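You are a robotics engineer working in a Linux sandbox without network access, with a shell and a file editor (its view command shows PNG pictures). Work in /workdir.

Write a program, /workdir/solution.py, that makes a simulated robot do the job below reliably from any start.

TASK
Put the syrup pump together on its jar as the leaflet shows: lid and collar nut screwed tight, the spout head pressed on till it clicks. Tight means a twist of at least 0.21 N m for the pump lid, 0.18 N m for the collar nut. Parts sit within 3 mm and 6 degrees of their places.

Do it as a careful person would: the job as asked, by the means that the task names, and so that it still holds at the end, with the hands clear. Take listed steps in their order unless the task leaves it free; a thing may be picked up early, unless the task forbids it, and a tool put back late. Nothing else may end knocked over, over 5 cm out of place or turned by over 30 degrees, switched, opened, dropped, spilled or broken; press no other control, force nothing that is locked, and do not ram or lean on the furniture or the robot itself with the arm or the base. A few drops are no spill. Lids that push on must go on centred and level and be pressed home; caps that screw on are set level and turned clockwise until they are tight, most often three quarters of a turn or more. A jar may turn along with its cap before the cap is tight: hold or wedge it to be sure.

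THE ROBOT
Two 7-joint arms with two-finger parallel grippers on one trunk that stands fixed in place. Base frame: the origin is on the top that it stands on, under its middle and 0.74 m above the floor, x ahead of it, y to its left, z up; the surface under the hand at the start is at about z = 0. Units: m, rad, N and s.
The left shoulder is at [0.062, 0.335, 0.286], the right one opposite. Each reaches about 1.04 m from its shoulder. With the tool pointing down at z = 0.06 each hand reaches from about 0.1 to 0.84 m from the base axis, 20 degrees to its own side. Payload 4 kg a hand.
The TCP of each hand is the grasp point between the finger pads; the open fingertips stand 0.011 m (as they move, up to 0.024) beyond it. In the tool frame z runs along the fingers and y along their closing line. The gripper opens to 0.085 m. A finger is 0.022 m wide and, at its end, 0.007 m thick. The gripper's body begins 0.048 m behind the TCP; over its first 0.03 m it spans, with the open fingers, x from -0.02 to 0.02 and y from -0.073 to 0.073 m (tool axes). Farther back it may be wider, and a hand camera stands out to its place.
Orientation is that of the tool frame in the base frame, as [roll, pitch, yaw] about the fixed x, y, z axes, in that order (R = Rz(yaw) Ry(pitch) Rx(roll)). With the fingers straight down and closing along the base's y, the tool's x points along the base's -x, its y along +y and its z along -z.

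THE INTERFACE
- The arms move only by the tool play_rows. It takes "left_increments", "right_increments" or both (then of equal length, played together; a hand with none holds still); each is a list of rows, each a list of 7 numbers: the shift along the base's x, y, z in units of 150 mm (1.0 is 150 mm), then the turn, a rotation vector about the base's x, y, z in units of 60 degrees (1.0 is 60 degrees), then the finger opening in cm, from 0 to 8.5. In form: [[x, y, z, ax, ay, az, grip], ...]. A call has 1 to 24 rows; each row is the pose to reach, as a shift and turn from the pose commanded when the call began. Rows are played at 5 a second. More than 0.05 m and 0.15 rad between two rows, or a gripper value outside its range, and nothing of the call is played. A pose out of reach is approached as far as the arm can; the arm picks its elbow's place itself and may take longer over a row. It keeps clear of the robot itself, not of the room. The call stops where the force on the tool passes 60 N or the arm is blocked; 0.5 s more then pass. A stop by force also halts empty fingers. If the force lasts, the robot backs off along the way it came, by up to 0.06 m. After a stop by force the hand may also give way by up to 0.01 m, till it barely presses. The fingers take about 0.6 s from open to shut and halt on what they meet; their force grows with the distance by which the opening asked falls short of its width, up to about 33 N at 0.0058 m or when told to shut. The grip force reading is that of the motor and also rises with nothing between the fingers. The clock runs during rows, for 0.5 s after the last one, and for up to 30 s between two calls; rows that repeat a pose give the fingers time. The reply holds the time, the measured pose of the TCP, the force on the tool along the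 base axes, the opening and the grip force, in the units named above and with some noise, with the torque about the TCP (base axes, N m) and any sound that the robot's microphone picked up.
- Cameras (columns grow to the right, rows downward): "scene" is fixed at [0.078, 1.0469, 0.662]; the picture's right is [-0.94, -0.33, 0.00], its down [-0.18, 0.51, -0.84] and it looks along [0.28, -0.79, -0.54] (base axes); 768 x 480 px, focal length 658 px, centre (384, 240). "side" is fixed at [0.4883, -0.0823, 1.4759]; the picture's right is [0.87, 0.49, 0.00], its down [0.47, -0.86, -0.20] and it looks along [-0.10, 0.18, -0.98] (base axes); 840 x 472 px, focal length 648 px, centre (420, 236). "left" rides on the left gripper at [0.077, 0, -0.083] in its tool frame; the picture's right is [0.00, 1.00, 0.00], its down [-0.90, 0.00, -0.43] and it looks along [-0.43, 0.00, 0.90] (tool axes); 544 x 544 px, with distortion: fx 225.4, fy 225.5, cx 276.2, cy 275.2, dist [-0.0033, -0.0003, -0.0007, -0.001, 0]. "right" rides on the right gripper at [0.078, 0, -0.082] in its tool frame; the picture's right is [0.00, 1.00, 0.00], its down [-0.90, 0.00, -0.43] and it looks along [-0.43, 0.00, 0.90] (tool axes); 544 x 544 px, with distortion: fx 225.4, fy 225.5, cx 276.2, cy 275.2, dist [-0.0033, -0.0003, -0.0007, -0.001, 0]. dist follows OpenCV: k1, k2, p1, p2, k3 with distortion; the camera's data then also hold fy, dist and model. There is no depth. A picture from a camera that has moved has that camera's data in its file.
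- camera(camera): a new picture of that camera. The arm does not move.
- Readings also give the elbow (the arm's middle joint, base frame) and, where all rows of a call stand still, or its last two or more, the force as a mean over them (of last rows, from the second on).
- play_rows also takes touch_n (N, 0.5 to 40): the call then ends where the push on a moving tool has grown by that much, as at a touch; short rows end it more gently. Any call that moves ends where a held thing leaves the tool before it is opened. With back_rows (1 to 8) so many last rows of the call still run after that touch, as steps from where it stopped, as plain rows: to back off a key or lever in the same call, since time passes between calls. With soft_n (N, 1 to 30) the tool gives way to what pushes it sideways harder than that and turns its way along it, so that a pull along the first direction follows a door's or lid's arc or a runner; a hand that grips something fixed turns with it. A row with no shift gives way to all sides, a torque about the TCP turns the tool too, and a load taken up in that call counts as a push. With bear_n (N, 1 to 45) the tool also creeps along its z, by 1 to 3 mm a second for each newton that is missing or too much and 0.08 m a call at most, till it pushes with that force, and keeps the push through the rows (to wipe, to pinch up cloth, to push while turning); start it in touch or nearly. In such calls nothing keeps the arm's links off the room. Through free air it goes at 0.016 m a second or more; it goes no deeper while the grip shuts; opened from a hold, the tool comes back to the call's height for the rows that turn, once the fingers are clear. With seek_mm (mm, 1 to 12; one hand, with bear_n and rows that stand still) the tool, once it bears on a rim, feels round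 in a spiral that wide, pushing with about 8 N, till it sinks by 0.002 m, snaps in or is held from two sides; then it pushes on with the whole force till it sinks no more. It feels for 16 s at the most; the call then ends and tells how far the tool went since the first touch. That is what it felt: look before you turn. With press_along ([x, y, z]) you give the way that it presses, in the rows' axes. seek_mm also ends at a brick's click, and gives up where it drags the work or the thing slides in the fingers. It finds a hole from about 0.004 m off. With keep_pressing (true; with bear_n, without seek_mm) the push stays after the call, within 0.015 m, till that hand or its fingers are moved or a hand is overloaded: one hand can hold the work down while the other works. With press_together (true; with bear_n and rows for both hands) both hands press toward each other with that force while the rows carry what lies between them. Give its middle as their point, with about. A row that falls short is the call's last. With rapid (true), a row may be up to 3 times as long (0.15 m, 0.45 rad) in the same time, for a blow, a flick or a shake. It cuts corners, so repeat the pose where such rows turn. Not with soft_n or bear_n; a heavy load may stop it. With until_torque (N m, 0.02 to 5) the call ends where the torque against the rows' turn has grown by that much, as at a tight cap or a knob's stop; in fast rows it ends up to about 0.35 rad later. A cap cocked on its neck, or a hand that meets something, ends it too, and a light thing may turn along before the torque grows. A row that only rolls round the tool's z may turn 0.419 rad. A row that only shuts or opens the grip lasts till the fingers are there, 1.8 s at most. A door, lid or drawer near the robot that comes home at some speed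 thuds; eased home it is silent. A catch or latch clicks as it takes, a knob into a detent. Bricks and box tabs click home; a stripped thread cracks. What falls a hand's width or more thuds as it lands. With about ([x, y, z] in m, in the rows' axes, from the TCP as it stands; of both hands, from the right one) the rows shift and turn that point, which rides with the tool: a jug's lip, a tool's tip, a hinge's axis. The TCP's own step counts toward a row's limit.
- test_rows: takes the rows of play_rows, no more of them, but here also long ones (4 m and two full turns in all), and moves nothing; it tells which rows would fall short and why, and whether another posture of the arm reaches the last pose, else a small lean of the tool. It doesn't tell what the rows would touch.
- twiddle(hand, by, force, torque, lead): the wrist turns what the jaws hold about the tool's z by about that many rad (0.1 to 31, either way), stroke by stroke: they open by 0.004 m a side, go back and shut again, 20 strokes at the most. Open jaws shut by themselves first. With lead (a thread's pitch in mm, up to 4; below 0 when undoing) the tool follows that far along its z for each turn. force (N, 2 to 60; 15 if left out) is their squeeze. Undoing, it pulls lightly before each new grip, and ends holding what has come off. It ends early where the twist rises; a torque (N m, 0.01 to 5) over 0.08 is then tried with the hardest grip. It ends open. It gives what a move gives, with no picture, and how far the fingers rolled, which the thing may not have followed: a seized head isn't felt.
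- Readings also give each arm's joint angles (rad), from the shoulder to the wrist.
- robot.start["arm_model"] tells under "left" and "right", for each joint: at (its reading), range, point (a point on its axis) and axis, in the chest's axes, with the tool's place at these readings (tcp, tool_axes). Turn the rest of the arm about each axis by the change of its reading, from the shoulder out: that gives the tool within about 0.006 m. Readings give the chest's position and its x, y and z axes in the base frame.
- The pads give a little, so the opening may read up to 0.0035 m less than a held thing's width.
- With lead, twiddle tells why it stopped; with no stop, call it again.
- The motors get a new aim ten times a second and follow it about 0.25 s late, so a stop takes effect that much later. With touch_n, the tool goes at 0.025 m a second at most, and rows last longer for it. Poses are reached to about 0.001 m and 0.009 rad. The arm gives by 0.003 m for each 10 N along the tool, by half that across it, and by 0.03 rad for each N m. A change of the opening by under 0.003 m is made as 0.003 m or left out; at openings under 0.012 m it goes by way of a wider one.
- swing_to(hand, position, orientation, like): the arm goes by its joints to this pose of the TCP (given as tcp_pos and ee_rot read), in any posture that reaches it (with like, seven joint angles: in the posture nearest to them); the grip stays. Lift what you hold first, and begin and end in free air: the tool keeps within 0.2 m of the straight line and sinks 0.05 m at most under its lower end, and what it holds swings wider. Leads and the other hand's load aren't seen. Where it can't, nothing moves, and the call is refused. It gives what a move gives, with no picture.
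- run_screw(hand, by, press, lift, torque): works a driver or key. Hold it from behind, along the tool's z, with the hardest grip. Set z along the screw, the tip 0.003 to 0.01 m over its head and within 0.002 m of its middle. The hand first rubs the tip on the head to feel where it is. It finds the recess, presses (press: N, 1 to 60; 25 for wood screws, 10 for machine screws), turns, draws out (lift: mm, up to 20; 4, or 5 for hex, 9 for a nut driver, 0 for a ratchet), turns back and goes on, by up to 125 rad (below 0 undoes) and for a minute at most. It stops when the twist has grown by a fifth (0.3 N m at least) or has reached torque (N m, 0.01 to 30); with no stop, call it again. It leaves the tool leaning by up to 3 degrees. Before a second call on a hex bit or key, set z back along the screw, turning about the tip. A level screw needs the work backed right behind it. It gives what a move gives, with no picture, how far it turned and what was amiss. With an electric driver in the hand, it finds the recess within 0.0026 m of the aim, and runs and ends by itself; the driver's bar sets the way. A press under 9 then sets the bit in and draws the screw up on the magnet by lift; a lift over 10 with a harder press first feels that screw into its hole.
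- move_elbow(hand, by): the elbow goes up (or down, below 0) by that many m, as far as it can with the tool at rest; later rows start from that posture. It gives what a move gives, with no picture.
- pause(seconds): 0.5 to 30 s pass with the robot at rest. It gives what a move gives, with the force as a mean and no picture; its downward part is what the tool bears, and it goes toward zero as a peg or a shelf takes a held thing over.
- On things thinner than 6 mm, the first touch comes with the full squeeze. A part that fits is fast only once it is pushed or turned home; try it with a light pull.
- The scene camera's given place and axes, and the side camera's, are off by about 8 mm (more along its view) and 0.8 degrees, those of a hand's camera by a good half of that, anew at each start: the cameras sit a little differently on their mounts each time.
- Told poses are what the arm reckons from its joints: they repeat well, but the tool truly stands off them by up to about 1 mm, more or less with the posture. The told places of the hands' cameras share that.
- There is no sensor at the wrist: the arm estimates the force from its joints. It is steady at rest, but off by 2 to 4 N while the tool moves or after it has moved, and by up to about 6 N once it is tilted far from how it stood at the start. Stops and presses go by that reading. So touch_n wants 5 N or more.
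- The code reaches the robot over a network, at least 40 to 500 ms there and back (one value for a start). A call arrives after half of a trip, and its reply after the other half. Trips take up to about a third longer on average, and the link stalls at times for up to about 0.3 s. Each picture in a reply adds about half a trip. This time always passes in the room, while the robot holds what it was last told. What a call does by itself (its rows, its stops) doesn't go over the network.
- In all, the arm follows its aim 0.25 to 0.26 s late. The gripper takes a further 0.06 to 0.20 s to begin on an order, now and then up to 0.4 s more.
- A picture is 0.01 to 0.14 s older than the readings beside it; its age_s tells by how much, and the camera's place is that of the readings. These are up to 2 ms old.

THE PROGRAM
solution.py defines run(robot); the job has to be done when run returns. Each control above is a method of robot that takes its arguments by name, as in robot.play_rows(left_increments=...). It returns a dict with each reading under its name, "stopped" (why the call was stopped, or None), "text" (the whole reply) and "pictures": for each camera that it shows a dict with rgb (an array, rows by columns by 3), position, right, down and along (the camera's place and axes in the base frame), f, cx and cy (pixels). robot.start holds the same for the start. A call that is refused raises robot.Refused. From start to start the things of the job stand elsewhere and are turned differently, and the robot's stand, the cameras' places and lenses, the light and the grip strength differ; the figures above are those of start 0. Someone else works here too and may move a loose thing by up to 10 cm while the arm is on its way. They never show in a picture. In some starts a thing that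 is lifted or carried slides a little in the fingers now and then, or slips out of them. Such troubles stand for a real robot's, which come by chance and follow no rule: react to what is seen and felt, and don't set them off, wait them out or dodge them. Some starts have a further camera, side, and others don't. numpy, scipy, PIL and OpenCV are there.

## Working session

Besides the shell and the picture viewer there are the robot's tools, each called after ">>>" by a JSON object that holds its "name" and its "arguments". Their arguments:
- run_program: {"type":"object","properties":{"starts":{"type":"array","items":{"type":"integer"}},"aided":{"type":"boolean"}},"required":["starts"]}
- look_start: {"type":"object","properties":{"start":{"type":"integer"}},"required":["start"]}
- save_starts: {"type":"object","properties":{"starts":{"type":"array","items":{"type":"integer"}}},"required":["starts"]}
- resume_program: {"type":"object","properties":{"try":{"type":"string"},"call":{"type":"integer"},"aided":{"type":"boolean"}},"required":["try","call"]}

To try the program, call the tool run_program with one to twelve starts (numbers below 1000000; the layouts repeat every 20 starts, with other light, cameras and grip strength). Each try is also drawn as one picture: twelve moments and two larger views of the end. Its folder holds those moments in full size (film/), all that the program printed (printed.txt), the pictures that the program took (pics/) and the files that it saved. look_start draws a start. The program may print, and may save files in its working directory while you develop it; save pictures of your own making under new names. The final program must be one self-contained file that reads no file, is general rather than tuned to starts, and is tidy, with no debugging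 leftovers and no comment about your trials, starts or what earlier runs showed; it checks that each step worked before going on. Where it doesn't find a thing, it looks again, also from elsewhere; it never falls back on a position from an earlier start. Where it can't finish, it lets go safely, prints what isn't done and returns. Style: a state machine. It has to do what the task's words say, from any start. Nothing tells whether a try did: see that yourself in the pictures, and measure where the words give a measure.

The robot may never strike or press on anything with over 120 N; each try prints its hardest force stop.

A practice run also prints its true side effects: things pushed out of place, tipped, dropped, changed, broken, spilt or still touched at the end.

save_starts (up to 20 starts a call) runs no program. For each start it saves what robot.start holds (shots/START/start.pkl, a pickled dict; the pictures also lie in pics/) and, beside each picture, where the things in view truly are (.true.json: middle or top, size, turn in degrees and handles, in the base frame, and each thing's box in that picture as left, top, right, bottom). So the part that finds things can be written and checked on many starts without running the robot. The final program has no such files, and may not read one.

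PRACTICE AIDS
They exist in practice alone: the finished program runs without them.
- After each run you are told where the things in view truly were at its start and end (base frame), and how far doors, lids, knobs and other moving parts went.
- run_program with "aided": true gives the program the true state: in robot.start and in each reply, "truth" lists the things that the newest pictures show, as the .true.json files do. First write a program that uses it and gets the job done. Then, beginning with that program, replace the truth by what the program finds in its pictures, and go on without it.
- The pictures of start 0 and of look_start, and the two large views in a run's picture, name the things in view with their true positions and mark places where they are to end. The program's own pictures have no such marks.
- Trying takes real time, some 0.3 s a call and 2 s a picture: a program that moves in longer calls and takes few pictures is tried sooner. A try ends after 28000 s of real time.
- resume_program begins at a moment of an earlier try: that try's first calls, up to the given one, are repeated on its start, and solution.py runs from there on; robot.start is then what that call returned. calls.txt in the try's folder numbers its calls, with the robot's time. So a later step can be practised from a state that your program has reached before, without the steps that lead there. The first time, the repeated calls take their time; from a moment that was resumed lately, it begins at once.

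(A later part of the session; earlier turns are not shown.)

```bash
cd /workdir && cat dev/common.py dev/exp3.py dev/mock.py dev/show.py build.py; ls src; ls runs
```

```text
import pickle, time
PARTS = {p.name: p for p in [JAR] + STEPS}
def truth_pose(t):
    part = PARTS.get(t['name']); yaw = t['yaw'] * DEGREE; tilt = t['tilt'] * DEGREE
    R = turn(z=yaw) @ turn(x=tilt) if t['name'] != 'valve ball' else np.eye(4)
    off = shift(z=-(part.height if part else t['size'][2]) / 2)
    if part is SPOUT: off = off @ shift(x=-0.032)
    return shift(*t['centre']) @ R @ off
def truth_world(world, truth):
    for t in truth:
        T = truth_pose(t)
        if t['name'] in PARTS: world.put(PARTS[t['name']], T)
        elif t['name'] == 'drain rack': world.solids['rack'] = rack_solids(T)
        elif t['name'] == 'leaflet': world.solids['leaflet'] = leaflet_solids(T)
STD = ('clock','_tcp_pos','_ee_rot','_ft_force','_ft_torque','_gripper_width','_grip_force','_joint angles','_elbow','chest','joints allow','mean force','stops so far','taken')
class Spy:
    """Wraps the robot: logs every call."""
    def __init__(s, robot, strip=False):
        s.robot = robot; s.Refused = robot.Refused; s.start = robot.start; s.log = []; s.n = 0; s.tag = ''; s.last = robot.start
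        s.truth = {t['name']: t for t in robot.start.get('truth', [])}
        s.log.append(dict(n=0, call='start', tag='', args={}, reply=robot.start))
    def __getattr__(s, name):
        f = getattr(s.robot, name)
        def g(**kw):
            s.n += 1
            try: r = f(**kw)
            except s.Refused as e:
                print('   #%d refused %s %s' % (s.n, name, e)); raise
            if 'clock' in r: s.last = r
            if name == 'camera': s.truth.update({t['name']: t for t in r.get('truth', [])})
            s.log.append(dict(n=s.n, call=name, tag=s.tag, args=kw, reply=r))
            ex = [l for l in r['text'].split('\n') if not any(k in l.split(':')[0] for k in STD)]
            if ex: print('   #%d %s: %s' % (s.n, name, ' | '.join(ex)))
            return r
        return g
    def st(s, arm):
        l = s.last; h = arm.name
        return f"#{s.n} t={l['clock']} p={l[h+'_tcp_pos']} yaw={l[h+'_ee_rot'][2]} q7={l[h+'_joint angles'][6]} F={l[h+'_ft_force']} T={l[h+'_ft_torque']} w={l[h+'_gripper_width']} g={l[h+'_grip_force']}"
    def save(s): pickle.dump(s.log, open('log.pkl', 'wb'))


DEBUG = False
PAD_HALF = 0.011
SPINS = np.arange(24) * np.pi / 12


def holds_for(part, pose):
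    """Tool poses in the part's frame that pinch its band, and what each costs."""
    lying = lean_of(pose) > 30 * DEGREE
    level = np.arctan2(pose[2, 1], pose[2, 0])
    holds, costs = [], []
    depth = min(PAD_HALF, transform(pose, (0, 0, part.band_low))[2] - 0.002) if lying else PAD_HALF
    for tilt in np.arange(-6, 7) * 15 * DEGREE:
        if part is BARREL and abs(tilt) < 0.7: continue
        tip = shift(np.sign(tilt) * (PAD_HALF * np.cos(tilt) - depth), 0, part.band_low + PAD_HALF * abs(np.sin(tilt)))
        hold = tip @ POINT_DOWN @ turn(y=tilt) @ shift(z=-tip_depth(part.width))
        for dz in ((0, -0.016, -0.032) if part is BARREL else (0,)):
          for spin in ([level + a + b for a in (0, np.pi) for b in (0, 0.15, -0.15, 0.3, -0.3)] if lying else SPINS):
            holds.append(turn(z=spin) @ shift(z=dz) @ hold)
            costs.append(0.5 * abs(abs(tilt) - 60 * DEGREE) + 0.5 * (tilt < 0) - 20 * dz + 3 * abs(np.sin(spin - level)) if lying else 2.5 * abs(tilt))
    return np.array(holds), np.array(costs)


def tilt_of(hold):
    return np.arccos(np.clip(-hold[2, 2], -1, 1))


class Exp:
    def __init__(s, robot):
        s.spy = Spy(robot); s.rig = Rig(s.spy); s.world = World(s.rig.arms); s.pl = Planner(s.rig, s.world); s.see()
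        L = s.spy.truth.get('leaflet')
        if L:
            T = truth_pose(L); back = T[:3, 1]; k = np.argmax(np.abs(back[:2])); sg = np.sign(back[k])
            edge = max(sg * transform(T, [(x, 0.097, 0)])[0, k] for x in (-0.21, 0.21))
            s.world.solids['wall'] = [Box(turn(z=np.arctan2(*(sg * np.eye(2)[k])[::-1])), (edge + 0.01, -2, -1), (3, 2, 3))]

    def see(s, skip=()):
        s.spy.truth.update({t['name']: t for t in s.spy.last.get('truth', [])})
        truth_world(s.world, [t for t in s.spy.truth.values() if t['name'] not in skip])
        for p, T in list(s.world.poses.items()):
            if lean_of(T) < 0.05 and p is not SPOUT: s.world.put(p, pose_of(T[:3, 3]))

    def tr(s, part):
        s.spy.truth.update({t['name']: t for t in s.spy.last.get('truth', [])}); t = s.spy.truth[part.name]
        return f"{part.name} c={t['centre']} z={t['foot_top_z']} yaw={t['yaw']} tilt={t['tilt']}"

    def inhand(s, arm, part, tag):
        s.tr(part); t = s.spy.truth[part.name]
        print('  ', tag, 'in hand', (transform(inverse(arm.pose), t['centre']) * 1000).round(1), 'tilt', t['tilt'], 'w', arm.opening, '#%d' % s.spy.n)

    def plan(s, part, targets, slant):
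        pl, world = s.pl, s.world; pose = world.poses[part]
        holds, cost = holds_for(part, pose); G = pose @ holds
        op = min(0.085, part.width + 0.012)
        room = np.min([pl.hand_clearance(G @ shift(z=-d), op, skip=[part, 'table']) for d in (0, 0.02, 0.05)], axis=0)
        low = np.minimum(pl.hand_clearance(G, part.width, skip=[k for k in world.solids if k != 'table']), pl.hand_clearance(G, op, skip=[k for k in world.solids if k != part]))
        ok = (room > 0.002) & (low > -0.0006) & (np.array([tilt_of(h) for h in holds]) < slant + 0.01)
        if part is BARREL and DEBUG: print([(round(tilt_of(h)/DEGREE), round(r*1000), round(l*1000), round(c,1), [round(pl.ease(a, g[None]@shift(z=-0.05), g[None])[0],1) for a in s.rig.arms]) for h,r,l,c,g in zip(holds,room,low,cost,G) if l>-0.002])
        if not ok.any(): return None
        out = []
        for arm in s.rig.arms:
            c = np.full(len(G), np.inf); c[ok] = pl.ease(arm, G[ok] @ shift(z=-0.05), G[ok]) + 60 * np.maximum(0, 0.015 - room[ok]) + cost[ok]
            for i in np.argsort(c)[:10]:
                if not np.isfinite(c[i]): break
                P = targets @ holds[i]
                d = pl.ease(arm, shift(z=0.02 + (part.height if part in (BARREL, PLUNGER) else 0.07)) @ P, P) + np.where(pl.hand_clearance(P, op, skip=[part] + s.fitted) > 0.004, 0, np.inf)
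                d += 0.1 * length(gap(np.tile(G[i], (len(P), 1, 1)), P)[1]) + 1.5 * length(G[i, :3, 3] - arm.base)
                j = np.argmin(d)
                if np.isfinite(d[j]): out.append((c[i] + d[j], arm.name, i, arm, holds[i], targets[j]))
        return min(out, key=lambda o: o[:3])[3:] if out else None

    def park(s, arm, busy=None, poses=()):
        C = np.array([pose_of(arm.base + heading(az) * r + UP * 0.45) @ turn(z=az + np.pi) @ POINT_DOWN for r in (0.25, 0.34) for az in np.arange(-6, 7) * np.pi / 12])
        J, good = arm.postures(C); J, good = J[:, 0], good[:, 0]
        cost = np.where(good, s.pl.strain(arm, J, alone=True), np.inf) + 0.5 * length(C[:, :3, 3] - arm.aim[:3, 3])
        cost[s.pl.hand_clearance(C, 0.085) < 0.025] = np.inf
        if busy:
            K, g = busy.postures(np.array(poses)); K = K[g]; P, pts, _ = busy.forward(K); cen, rad = busy.link_spheres(pts)
            cen = np.concatenate([cen, (P @ shift(z=-0.09))[:, None, :3, 3]], axis=1).reshape(-1, 3); rad = np.tile(np.r_[rad, 0.11], len(K))
            P, pts, _ = arm.forward(J); own, orad = arm.link_spheres(pts)
            own = np.concatenate([own, (P @ shift(z=-0.09))[:, None, :3, 3]], axis=1); orad = np.r_[orad, 0.11]
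            apart = (length(own[:, :, None] - cen) - orad[:, None] - rad).min(axis=(1, 2)); cost += 20 * np.maximum(0, 0.12 - apart)
        goal = C[np.argmin(cost)]
        if length(gap(arm.aim, goal)[0]) > 0.01: s.pl.travel(arm, goal)

    def sweep(s, arm, opening):
        angles = np.arange(1, 41) * 0.14; pl = s.pl
        paths = np.array([[arm.aim @ turn(z=sg * a) for a in angles] for sg in (-1, 1)])
        track, _ = pl.follow(arm, np.tile(arm.joints, (2, 1)), paths); J = track.reshape(-1, 7)
        ok = (arm.slack(J) > min(0.2, arm.slack(arm.joints) - 0.02)) & (pl.arm_clearance(arm, J) > min(0.03, pl.arm_clearance(arm, arm.joints[None])[0] - 0.003)) & (pl.hand_clearance(paths.reshape(-1, 4, 4), opening, skip=s.fitted) > 0.008)
        return [np.argmin(np.r_[o, False]) for o in ok.reshape(2, -1)]

    def screw(s, arm, part, torque):
        rig = s.rig; total = 0
        for stroke in range(14):
            back, n = s.sweep(arm, part.width + 0.014); n = min(n, 24)
            if n > 2:
                start = arm.aim
                path = [shift(z=-0.004 * k * 0.14 / 6.283) @ start @ turn(z=k * 0.14) for k in range(1, n + 1)]
                whole, r = rig.play({arm: path}, until_torque=torque); total += wrap(yaw_of(start) - yaw_of(arm.pose) - 2) + 2
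                print('  stroke', round(total, 2), s.tr(part), 'jar', s.spy.truth['syrup jar']['yaw'], s.spy.st(arm))
                if r['stopped']:
                    for k in range(2):
                        start = arm.aim; whole, r = rig.play({arm: [start @ turn(z=k * 0.03) for k in range(1, 20)]}, until_torque=torque + 0.1)
                        print('  slow', round(wrap(yaw_of(start) - yaw_of(arm.pose)), 2), s.tr(part), 'jar', s.spy.truth['syrup jar']['yaw'], s.spy.st(arm))
                    return
            rig.set_fingers(arm, part.width + 0.014)
            back, n = s.sweep(arm, part.width + 0.014); back = min(back, 24) * 0.14; start = arm.aim
            if back < 0.3: print('   no sweep'); return
            rig.play({arm: [start @ turn(z=-a) for a in np.linspace(0, back, int(back / 0.3) + 2)[1:]]}); rig.set_fingers(arm, 0)

    def survey(s):
        rig, pl = s.rig, s.pl; sg = {a: 1 if a.name == 'left' else -1 for a in rig.arms}
        un = {a: np.sign(a.joints[6]) * np.sign(a.axes[6, 2]) for a in rig.arms}
        for i, (x, y, z, yaw) in enumerate([(0.36, 0.22, 0.36, 0), (0.33, 0.2, 0.36, 1), (0.38, 0.24, 0.36, 2), (0.30, 0.2, 0.36, 3)]):
            s.spy.tag = 'survey%d' % i
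            goals = {a: shift(x, sg[a] * y, z) @ turn(z=-un[a] * yaw * np.pi / 2) @ POINT_DOWN for a in rig.arms}
            try:
                rows = {a: pl.way(a, g) for a, g in goals.items()}
                if any(r is None for r in rows.values()):
                    for a, g in goals.items(): pl.travel(a, g)
                else: rig.play(rows)
            except Setback as e: print(s.spy.tag, e)
            for a in rig.arms: rig.picture(a); s.see()

    def step(s, part):
        rig, pl, world, spy = s.rig, s.pl, s.world, s.spy
        s.see(); jar = pose_of(world.poses[JAR][:3, 3] * (1, 1, 0)); jyaw = spy.truth['syrup jar']['yaw'] * DEGREE
        targets = np.array([jar @ shift(z=part.seat) @ turn(z=a) for a in (SPINS if part is not SPOUT else [jyaw])])
        lift = {BARREL: 0.06, BALL: 0.085, SPRING: 0.04}.get(part, 0)
        plan = s.plan(part, shift(z=lift) @ targets, part.slant); final = plan is not None
        if not final:
            spots = [jar @ shift(*(heading(a) * r)) for a in np.arange(12) * np.pi / 6 for r in (0.15, 0.22)]
            spots = [T for T in spots if world.distance(T[:3, 3] + UP * 0.02, skip=['table', part]) > part.radius + 0.05 and 0.2 < T[0, 3] < 0.6 and abs(T[1, 3]) < 0.3]
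            plan = s.plan(part, np.array([T @ turn(z=a) for T in spots for a in SPINS[::3]]), 9)
            if plan is None: raise Setback('no plan for ' + part.name)
        arm, hold, target = plan; oth = rig.other(arm); G = world.poses[part] @ hold
        print('==', part.name, arm.name, 'tilt', round(tilt_of(hold) / DEGREE), 'final', final, 't', spy.last['clock'], '#%d' % spy.n)
        s.park(oth, arm, [G, target @ hold, shift(z=0.12) @ target @ hold])
        arm.order = min(0.085, part.width + 0.012); before = world.poses[part]
        H = G @ shift(-0.035, 0, -0.07)
        if pl.hand_clearance(np.array([H, G @ shift(-0.02, 0, -0.06)]), arm.order).min() < 0.015 or pl.way(arm, H, [G @ shift(z=-0.05), G]) is None: H = G @ shift(z=-0.05)
        pl.travel(arm, H, then=[G @ shift(z=-0.05), G]); spy.tag = 'hover ' + part.name; rig.picture(arm); s.see()
        if length(world.poses[part][:3, 3] - before[:3, 3]) > 0.004: print('   moved', s.tr(part)); return False
        rig.glide(arm, G @ shift(z=-0.05), G @ shift(z=-0.015)); w, r = rig.glide(arm, G, step=0.005, touch_n=10)
        rig.set_fingers(arm, 0); s.inhand(arm, part, 'grip'); spy.tag = 'grip ' + part.name; rig.picture(arm)
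        if abs(arm.opening - part.width) > 0.005:
            print('   bad grip'); rig.set_fingers(arm, part.width + 0.016); rig.glide(arm, G @ shift(z=-0.05)); return False
        world.take(part); sp = part.spheres(); arm.load = np.column_stack([transform(inverse(hold), sp[:, :3]), sp[:, 3]])
        rig.glide(arm, shift(z=0.04) @ arm.aim); s.inhand(arm, part, 'lift')
        top = max([world.poses[p][2, 3] + p.height for p in s.fitted]) if final else 0
        over = shift(z=top + 0.012 - target[2, 3]) @ target @ hold
        side = unit((over[:3, 0] * 0.078 - over[:3, 2] * 0.1) * (1, 1, 0)) * -0.05
        if final:
            pl.travel(arm, moved(over, side + UP * 0.02), then=[over, target @ hold]); s.inhand(arm, part, 'look'); spy.tag = 'look ' + part.name; rig.picture(arm)
            s.see(skip=[part.name]); d = (world.poses[JAR][:3, 3] - jar[:3, 3]) * (1, 1, 0); over, target = moved(over, d), moved(target, d)
            rig.glide(arm, over)
        else: pl.travel(arm, over, then=[target @ hold])
        s.inhand(arm, part, 'over'); spy.tag = 'over ' + part.name; rig.picture(arm)
        if arm.opening < part.width - 0.005:
            print('   LOST', s.tr(part)); arm.load = np.zeros((0, 4)); rig.call('pause', seconds=2); print('   ', s.tr(part)); spy.tag = 'lost ' + part.name; rig.picture(arm); return False
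        off = np.array(spy.truth[part.name]['centre']) - transform(arm.pose @ inverse(hold), [0.032 * (part is SPOUT), 0, part.height / 2])
        if length(off) > 0.002: print('   SLID', (off * 1000).round(1)); over, target = moved(over, -off), moved(target, -off); rig.glide(arm, over)
        end = target @ hold
        if final:
            path = between(over, shift(z=-lift - 0.012) @ end, 80); room = pl.hand_clearance(path, part.width + 0.004, skip=[PLUNGER])
            end = path[np.argmax(np.r_[room < 0.002, True]) - 1]
        else: end = shift(z=-0.003) @ end
        w, r = rig.glide(arm, end, step=0.004, touch_n=8); print('   down', s.tr(part), spy.st(arm)); s.inhand(arm, part, 'down'); spy.tag = 'down ' + part.name; rig.picture(arm)
        if final and part in (LID, NUT): s.screw(arm, part, 0.3)
        if final and part is SPOUT:
            for f in (15, 25, 35, 45):
                rig.play({arm: [arm.aim] * 6}, bear_n=f); print('   press', f, s.tr(part), s.tr(PLUNGER), spy.st(arm))
                if 'snap' in spy.last['text']: break
            rig.glide(arm, shift(z=0.004) @ arm.aim)
        rig.set_fingers(arm, part.width + 0.016); arm.load = np.zeros((0, 4))
        rig.glide(arm, arm.aim @ shift(z=-0.03), shift(z=0.04) @ arm.aim @ shift(z=-0.03)); spy.tag = 'after ' + part.name; rig.picture(arm); print('   after', s.tr(part))
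        return final

    def run(s):
        s.fitted = [JAR]
        s.survey()
        for a in s.rig.arms: s.park(a)
        for part in STEPS:
            for attempt in range(4):
                try:
                    if s.step(part): break
                except Setback as e:
                    print('SETBACK', e)
                    if any(len(a.load) for a in s.rig.arms): raise
            else: raise Setback('gave up')
            s.fitted.append(part)
        for part in STEPS: print(s.tr(part))


def run(robot):
    e = Exp(robot)
    try: e.run()
    except Setback as err: print('SETBACK', err)
    finally:
        e.spy.save(); builtins.print(' ; '.join(l.strip()[:90] for l in LINES if any(k in l for k in ('SLID', 'LOST', 'moved', 'bad grip', 'SETBACK', 'no sweep', 'heard', 'reach')))[:900])
import builtins
LINES = []
def print(*a):
    LINES.append(' '.join(map(str, a))); open('out.txt', 'a').write(LINES[-1] + '\n')
"""Kinematic stand-in for the robot (no physics) to test planning offline."""
import pickle, json, glob
class Mock:
    class Refused(Exception): pass
    def __init__(s, i):
        s.start = pickle.load(open(f'/workdir/shots/{i}/start.pkl', 'rb')); th = {}
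        for f in glob.glob(f'/workdir/shots/{i}/pics/*.true.json'):
            for t in json.load(open(f))['things']: th[t['name']] = t
        if 'leaflet' not in th: th['leaflet'] = dict(name='leaflet', centre=[0.76, -0.335, 0.133], size=[0.42, 0.193, 0.265], yaw=180, tilt=0)
        s.start['truth'] = list(th.values()); s.arms = {n: Arm(n, s.start) for n in ('left', 'right')}
        s.q = {n: a.joints for n, a in s.arms.items()}; s.T = {n: a.pose for n, a in s.arms.items()}; s.w = {n: 0.085 for n in s.arms}; s.clock = 0; s.swings = 0; s.elbows = 0
    def reply(s, text=''):
        r = dict(stopped=None, text=text or 'clock: 0', clock=round(s.clock, 1), pictures={}, truth=s.start['truth'])
        for n in s.arms:
            r.update({n + '_tcp_pos': s.T[n][:3, 3].round(4).tolist(), n + '_ee_rot': Rotation.from_matrix(s.T[n][:3, :3]).as_euler('xyz').round(4).tolist(), n + '_joint angles': s.q[n].round(3).tolist(),
                      n + '_gripper_width': s.w[n], n + '_ft_force': [0, 0, 0], n + '_ft_torque': [0, 0, 0], n + '_grip_force': 0})
        return r
    def play_rows(s, **kw):
        text = ''
        for n, a in s.arms.items():
            rows = kw.get(n + '_increments')
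            if rows is None: continue
            T0 = s.T[n]; m = len(rows)
            for r in np.array(rows):
                T = moved(T0, r[:3] * 0.15, r[3:6] * np.pi / 3); d, w = gap(s.T[n], T)
                if length(d) > 0.05 or length(w) > 0.15: raise s.Refused(f'row too long {length(d)} {length(w)}')
                q, ok = a.solve(s.q[n][None], T[None], 6)
                if a.slack(q)[0] < 0 or length(gap(a.forward(q)[0][0], T)[0]) > 0.002: text = 'out of reach'; break
                s.q[n], s.T[n], s.w[n] = q[0], T, r[6] / 100
        s.clock += 0.2 * m + 0.8
        return s.reply(text)
    def swing_to(s, hand, position, orientation, like):
        s.clock += 3 + 3 * np.abs(s.q[hand] - like).max(); s.q[hand] = np.array(like); s.swings += 1
        s.T[hand] = pose_of(position, Rotation.from_euler('xyz', orientation).as_matrix()); return s.reply()
    def move_elbow(s, hand, by):
        q, g = s.arms[hand].postures(s.T[hand][None]); s.q[hand] = min(q[g], key=lambda v: np.abs(v - s.q[hand])[4:].max()); s.clock += 3; s.elbows += 1; return s.reply()
    def camera(s, camera): r = s.reply(); r['pictures'] = {camera: s.start['pictures'][camera]}; return r
    def twiddle(s, **kw): return s.reply()
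    def pause(s, **kw): return s.reply()
import sys, pickle, numpy as np, cv2
def pics(run):
    L = pickle.load(open(f'/workdir/runs/{run}/log.pkl','rb')); out=[]; last=L[0]['reply']
    for e in L:
        r=e['reply']
        if 'clock' in r: last=r
        if e['call']=='camera':
            for k,p in r['pictures'].items(): out.append(dict(n=e['n'],tag=e['tag'],cam=k,pic=p,last=last,truth=r.get('truth')))
    return out
def sheet(ims, cols, path):
    h=max(i.shape[0] for i in ims); w=max(i.shape[1] for i in ims); rows=-(-len(ims)//cols)
    S=np.zeros((rows*h,cols*w,3),np.uint8)
    for k,i in enumerate(ims): S[k//cols*h:k//cols*h+i.shape[0],k%cols*w:k%cols*w+i.shape[1]]=i
    cv2.imwrite(path,S[...,::-1])
def label(im,t):
    im=np.ascontiguousarray(im).copy(); cv2.putText(im,t,(4,14),0,0.45,(0,0,0),3); cv2.putText(im,t,(4,14),0,0.45,(255,255,0),1); return im
if __name__=='__main__':
    P=pics(sys.argv[1])
    if len(sys.argv)==2:
        for i,p in enumerate(P): print(i,p['n'],p['tag'],p['cam'])
    else:
        idx=[int(a) for a in sys.argv[2].split(',')]
        sheet([label(P[i]['pic']['rgb'],f"{i} {P[i]['tag']} {P[i]['cam']}") for i in idx],int(sys.argv[3]) if len(sys.argv)>3 else 3,'/workdir/view/s.png')
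import sys,glob
fs=sorted(glob.glob('/workdir/src/*.py'))+sys.argv[1:]
open('/workdir/solution.py','w').write(''.join(open(f).read() for f in fs))
10_geometry.py
20_parts.py
30_arm.py
40_planner.py
002_start0
003_start9
004_start9
005_start9
006_start1
006_start12
006_start16
006_start5
007_start12
007_start16
007_start8
007_start9
008_start8
009_start20
009_start34
009_start39
010_start41
010_start42
010_start43
010_start44
010_start45
010_start47
010_start49
010_start50
010_start51
010_start56
```

```bash
cd /workdir && python3 dev/show.py 010_start49 | awk '{printf "%s; ", $0}'; python3 dev/show.py 010_start49 0,1,2,3,4,5 3
```

```text
0 2 survey0 left; 1 3 survey0 right; 2 5 survey1 left; 3 6 survey1 right; 4 8 survey2 left; 5 9 survey2 right; 6 11 survey3 left; 7 12 survey3 right; 8 17 hover pump lid left; 9 19 hover pump lid left; 10 21 hover pump lid left; 11 25 grip pump lid left; 12 28 look pump lid left; 13 30 over pump lid left; 14 32 down pump lid left; 15 50 after pump lid left; 16 53 hover pump barrel right; 17 57 grip pump barrel right; 18 60 look pump barrel right; 19 62 over pump barrel right; 20 65 down pump barrel right; 21 68 after pump barrel right; 22 71 hover valve ball right; 23 75 grip valve ball right; 24 79 look valve ball right; 25 81 over valve ball right; 26 83 down valve ball right; 27 86 after valve ball right; 28 91 hover pump spring left; 29 95 grip pump spring left; 30 98 look pump spring left; 31 100 over pump spring left; 32 102 down pump spring left; 33 105 after pump spring left; 34 109 hover pump plunger right; 35 113 grip pump plunger right; 36 117 look pump plunger right; 37 119 over pump plunger right; 38 121 down pump plunger right; 39 124 after pump plunger right; 40 126 hover guide bush right; 41 130 grip guide bush right;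 42 133 look guide bush right; 43 135 over guide bush right; 44 137 down guide bush right; 45 140 after guide bush right; 46 144 hover collar nut left; 47 148 grip collar nut left; 48 151 look collar nut left; 49 153 over collar nut left; 50 155 down collar nut left; 51 169 after collar nut left; 52 173 hover portion ring left; 53 177 grip portion ring left; 54 180 look portion ring left; 55 182 over portion ring left; 56 184 down portion ring left; 57 187 after portion ring left; 58 191 hover spout head right; 59 195 grip spout head right; 60 198 look spout head right; 61 200 over spout head right; 62 202 down spout head right; 63 209 after spout head right; 
```

View /workdir/view/s.png

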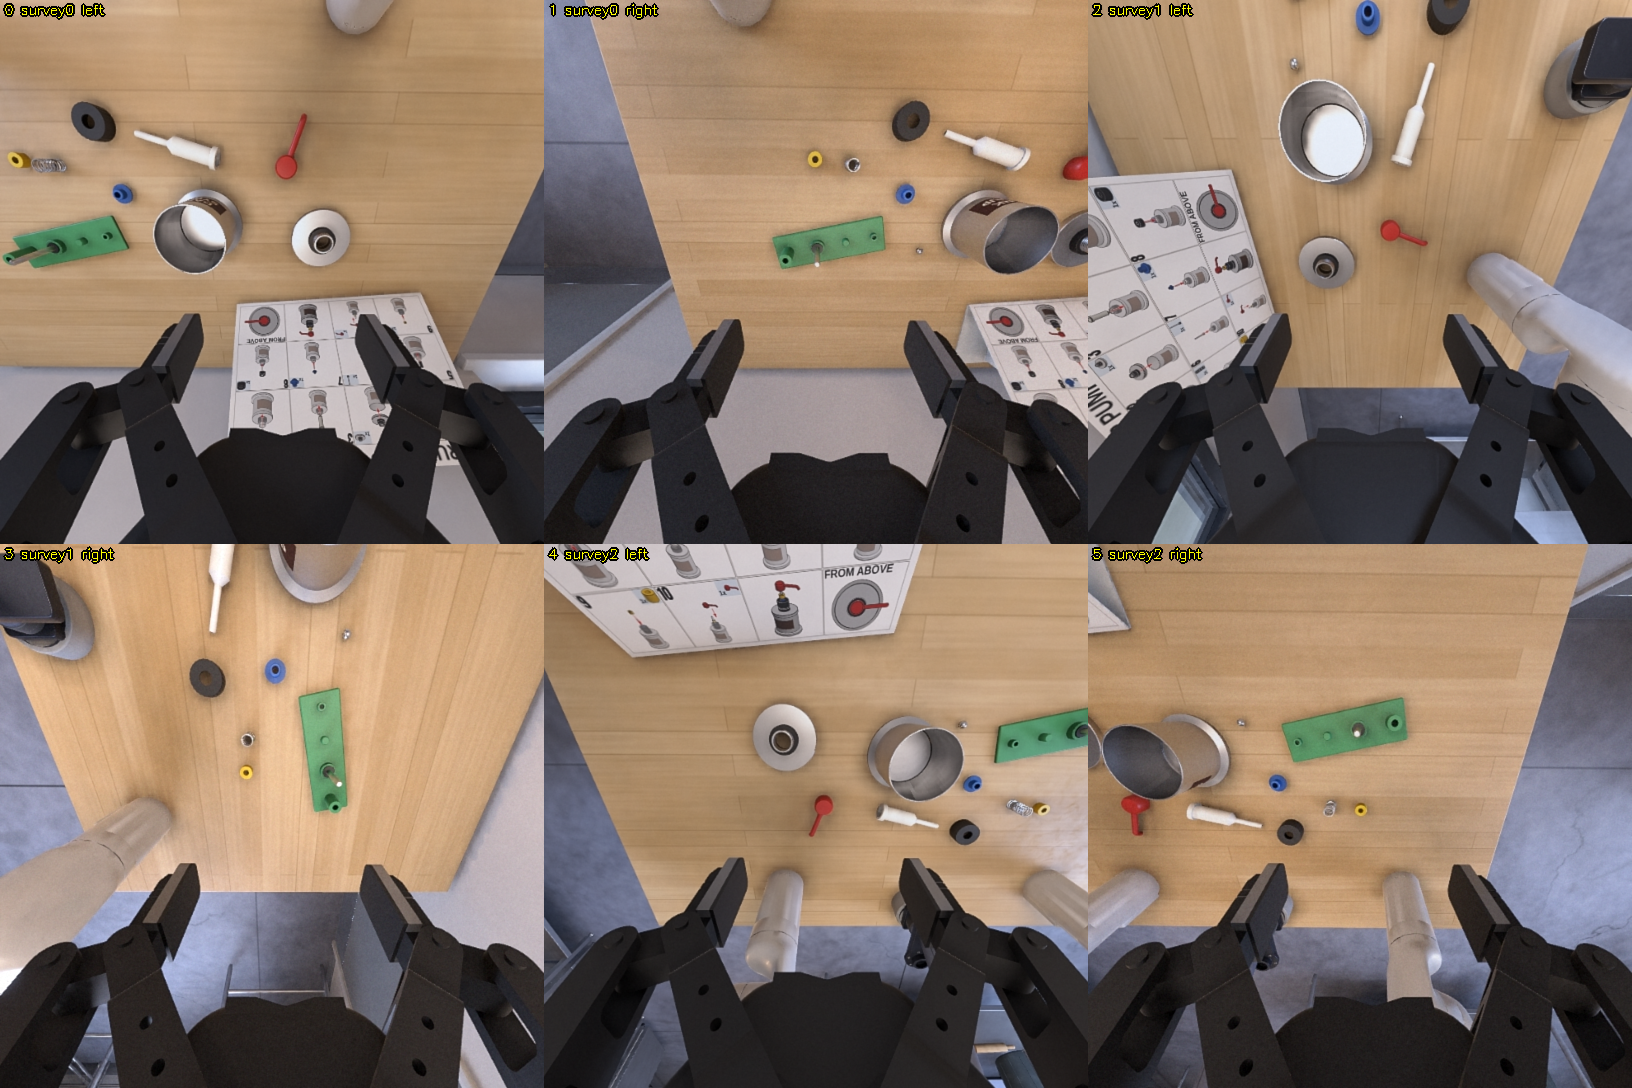

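```bash
cd /workdir && python3 dev/show.py 010_start49 10,12,15,16,18,21,22,24,28,30,34,36 4; cp view/s.png view/s1.png; python3 dev/show.py 010_start49 40,42,45,46,48,51,52,54,57,58,60,63 4
```

```text
(no output)
```

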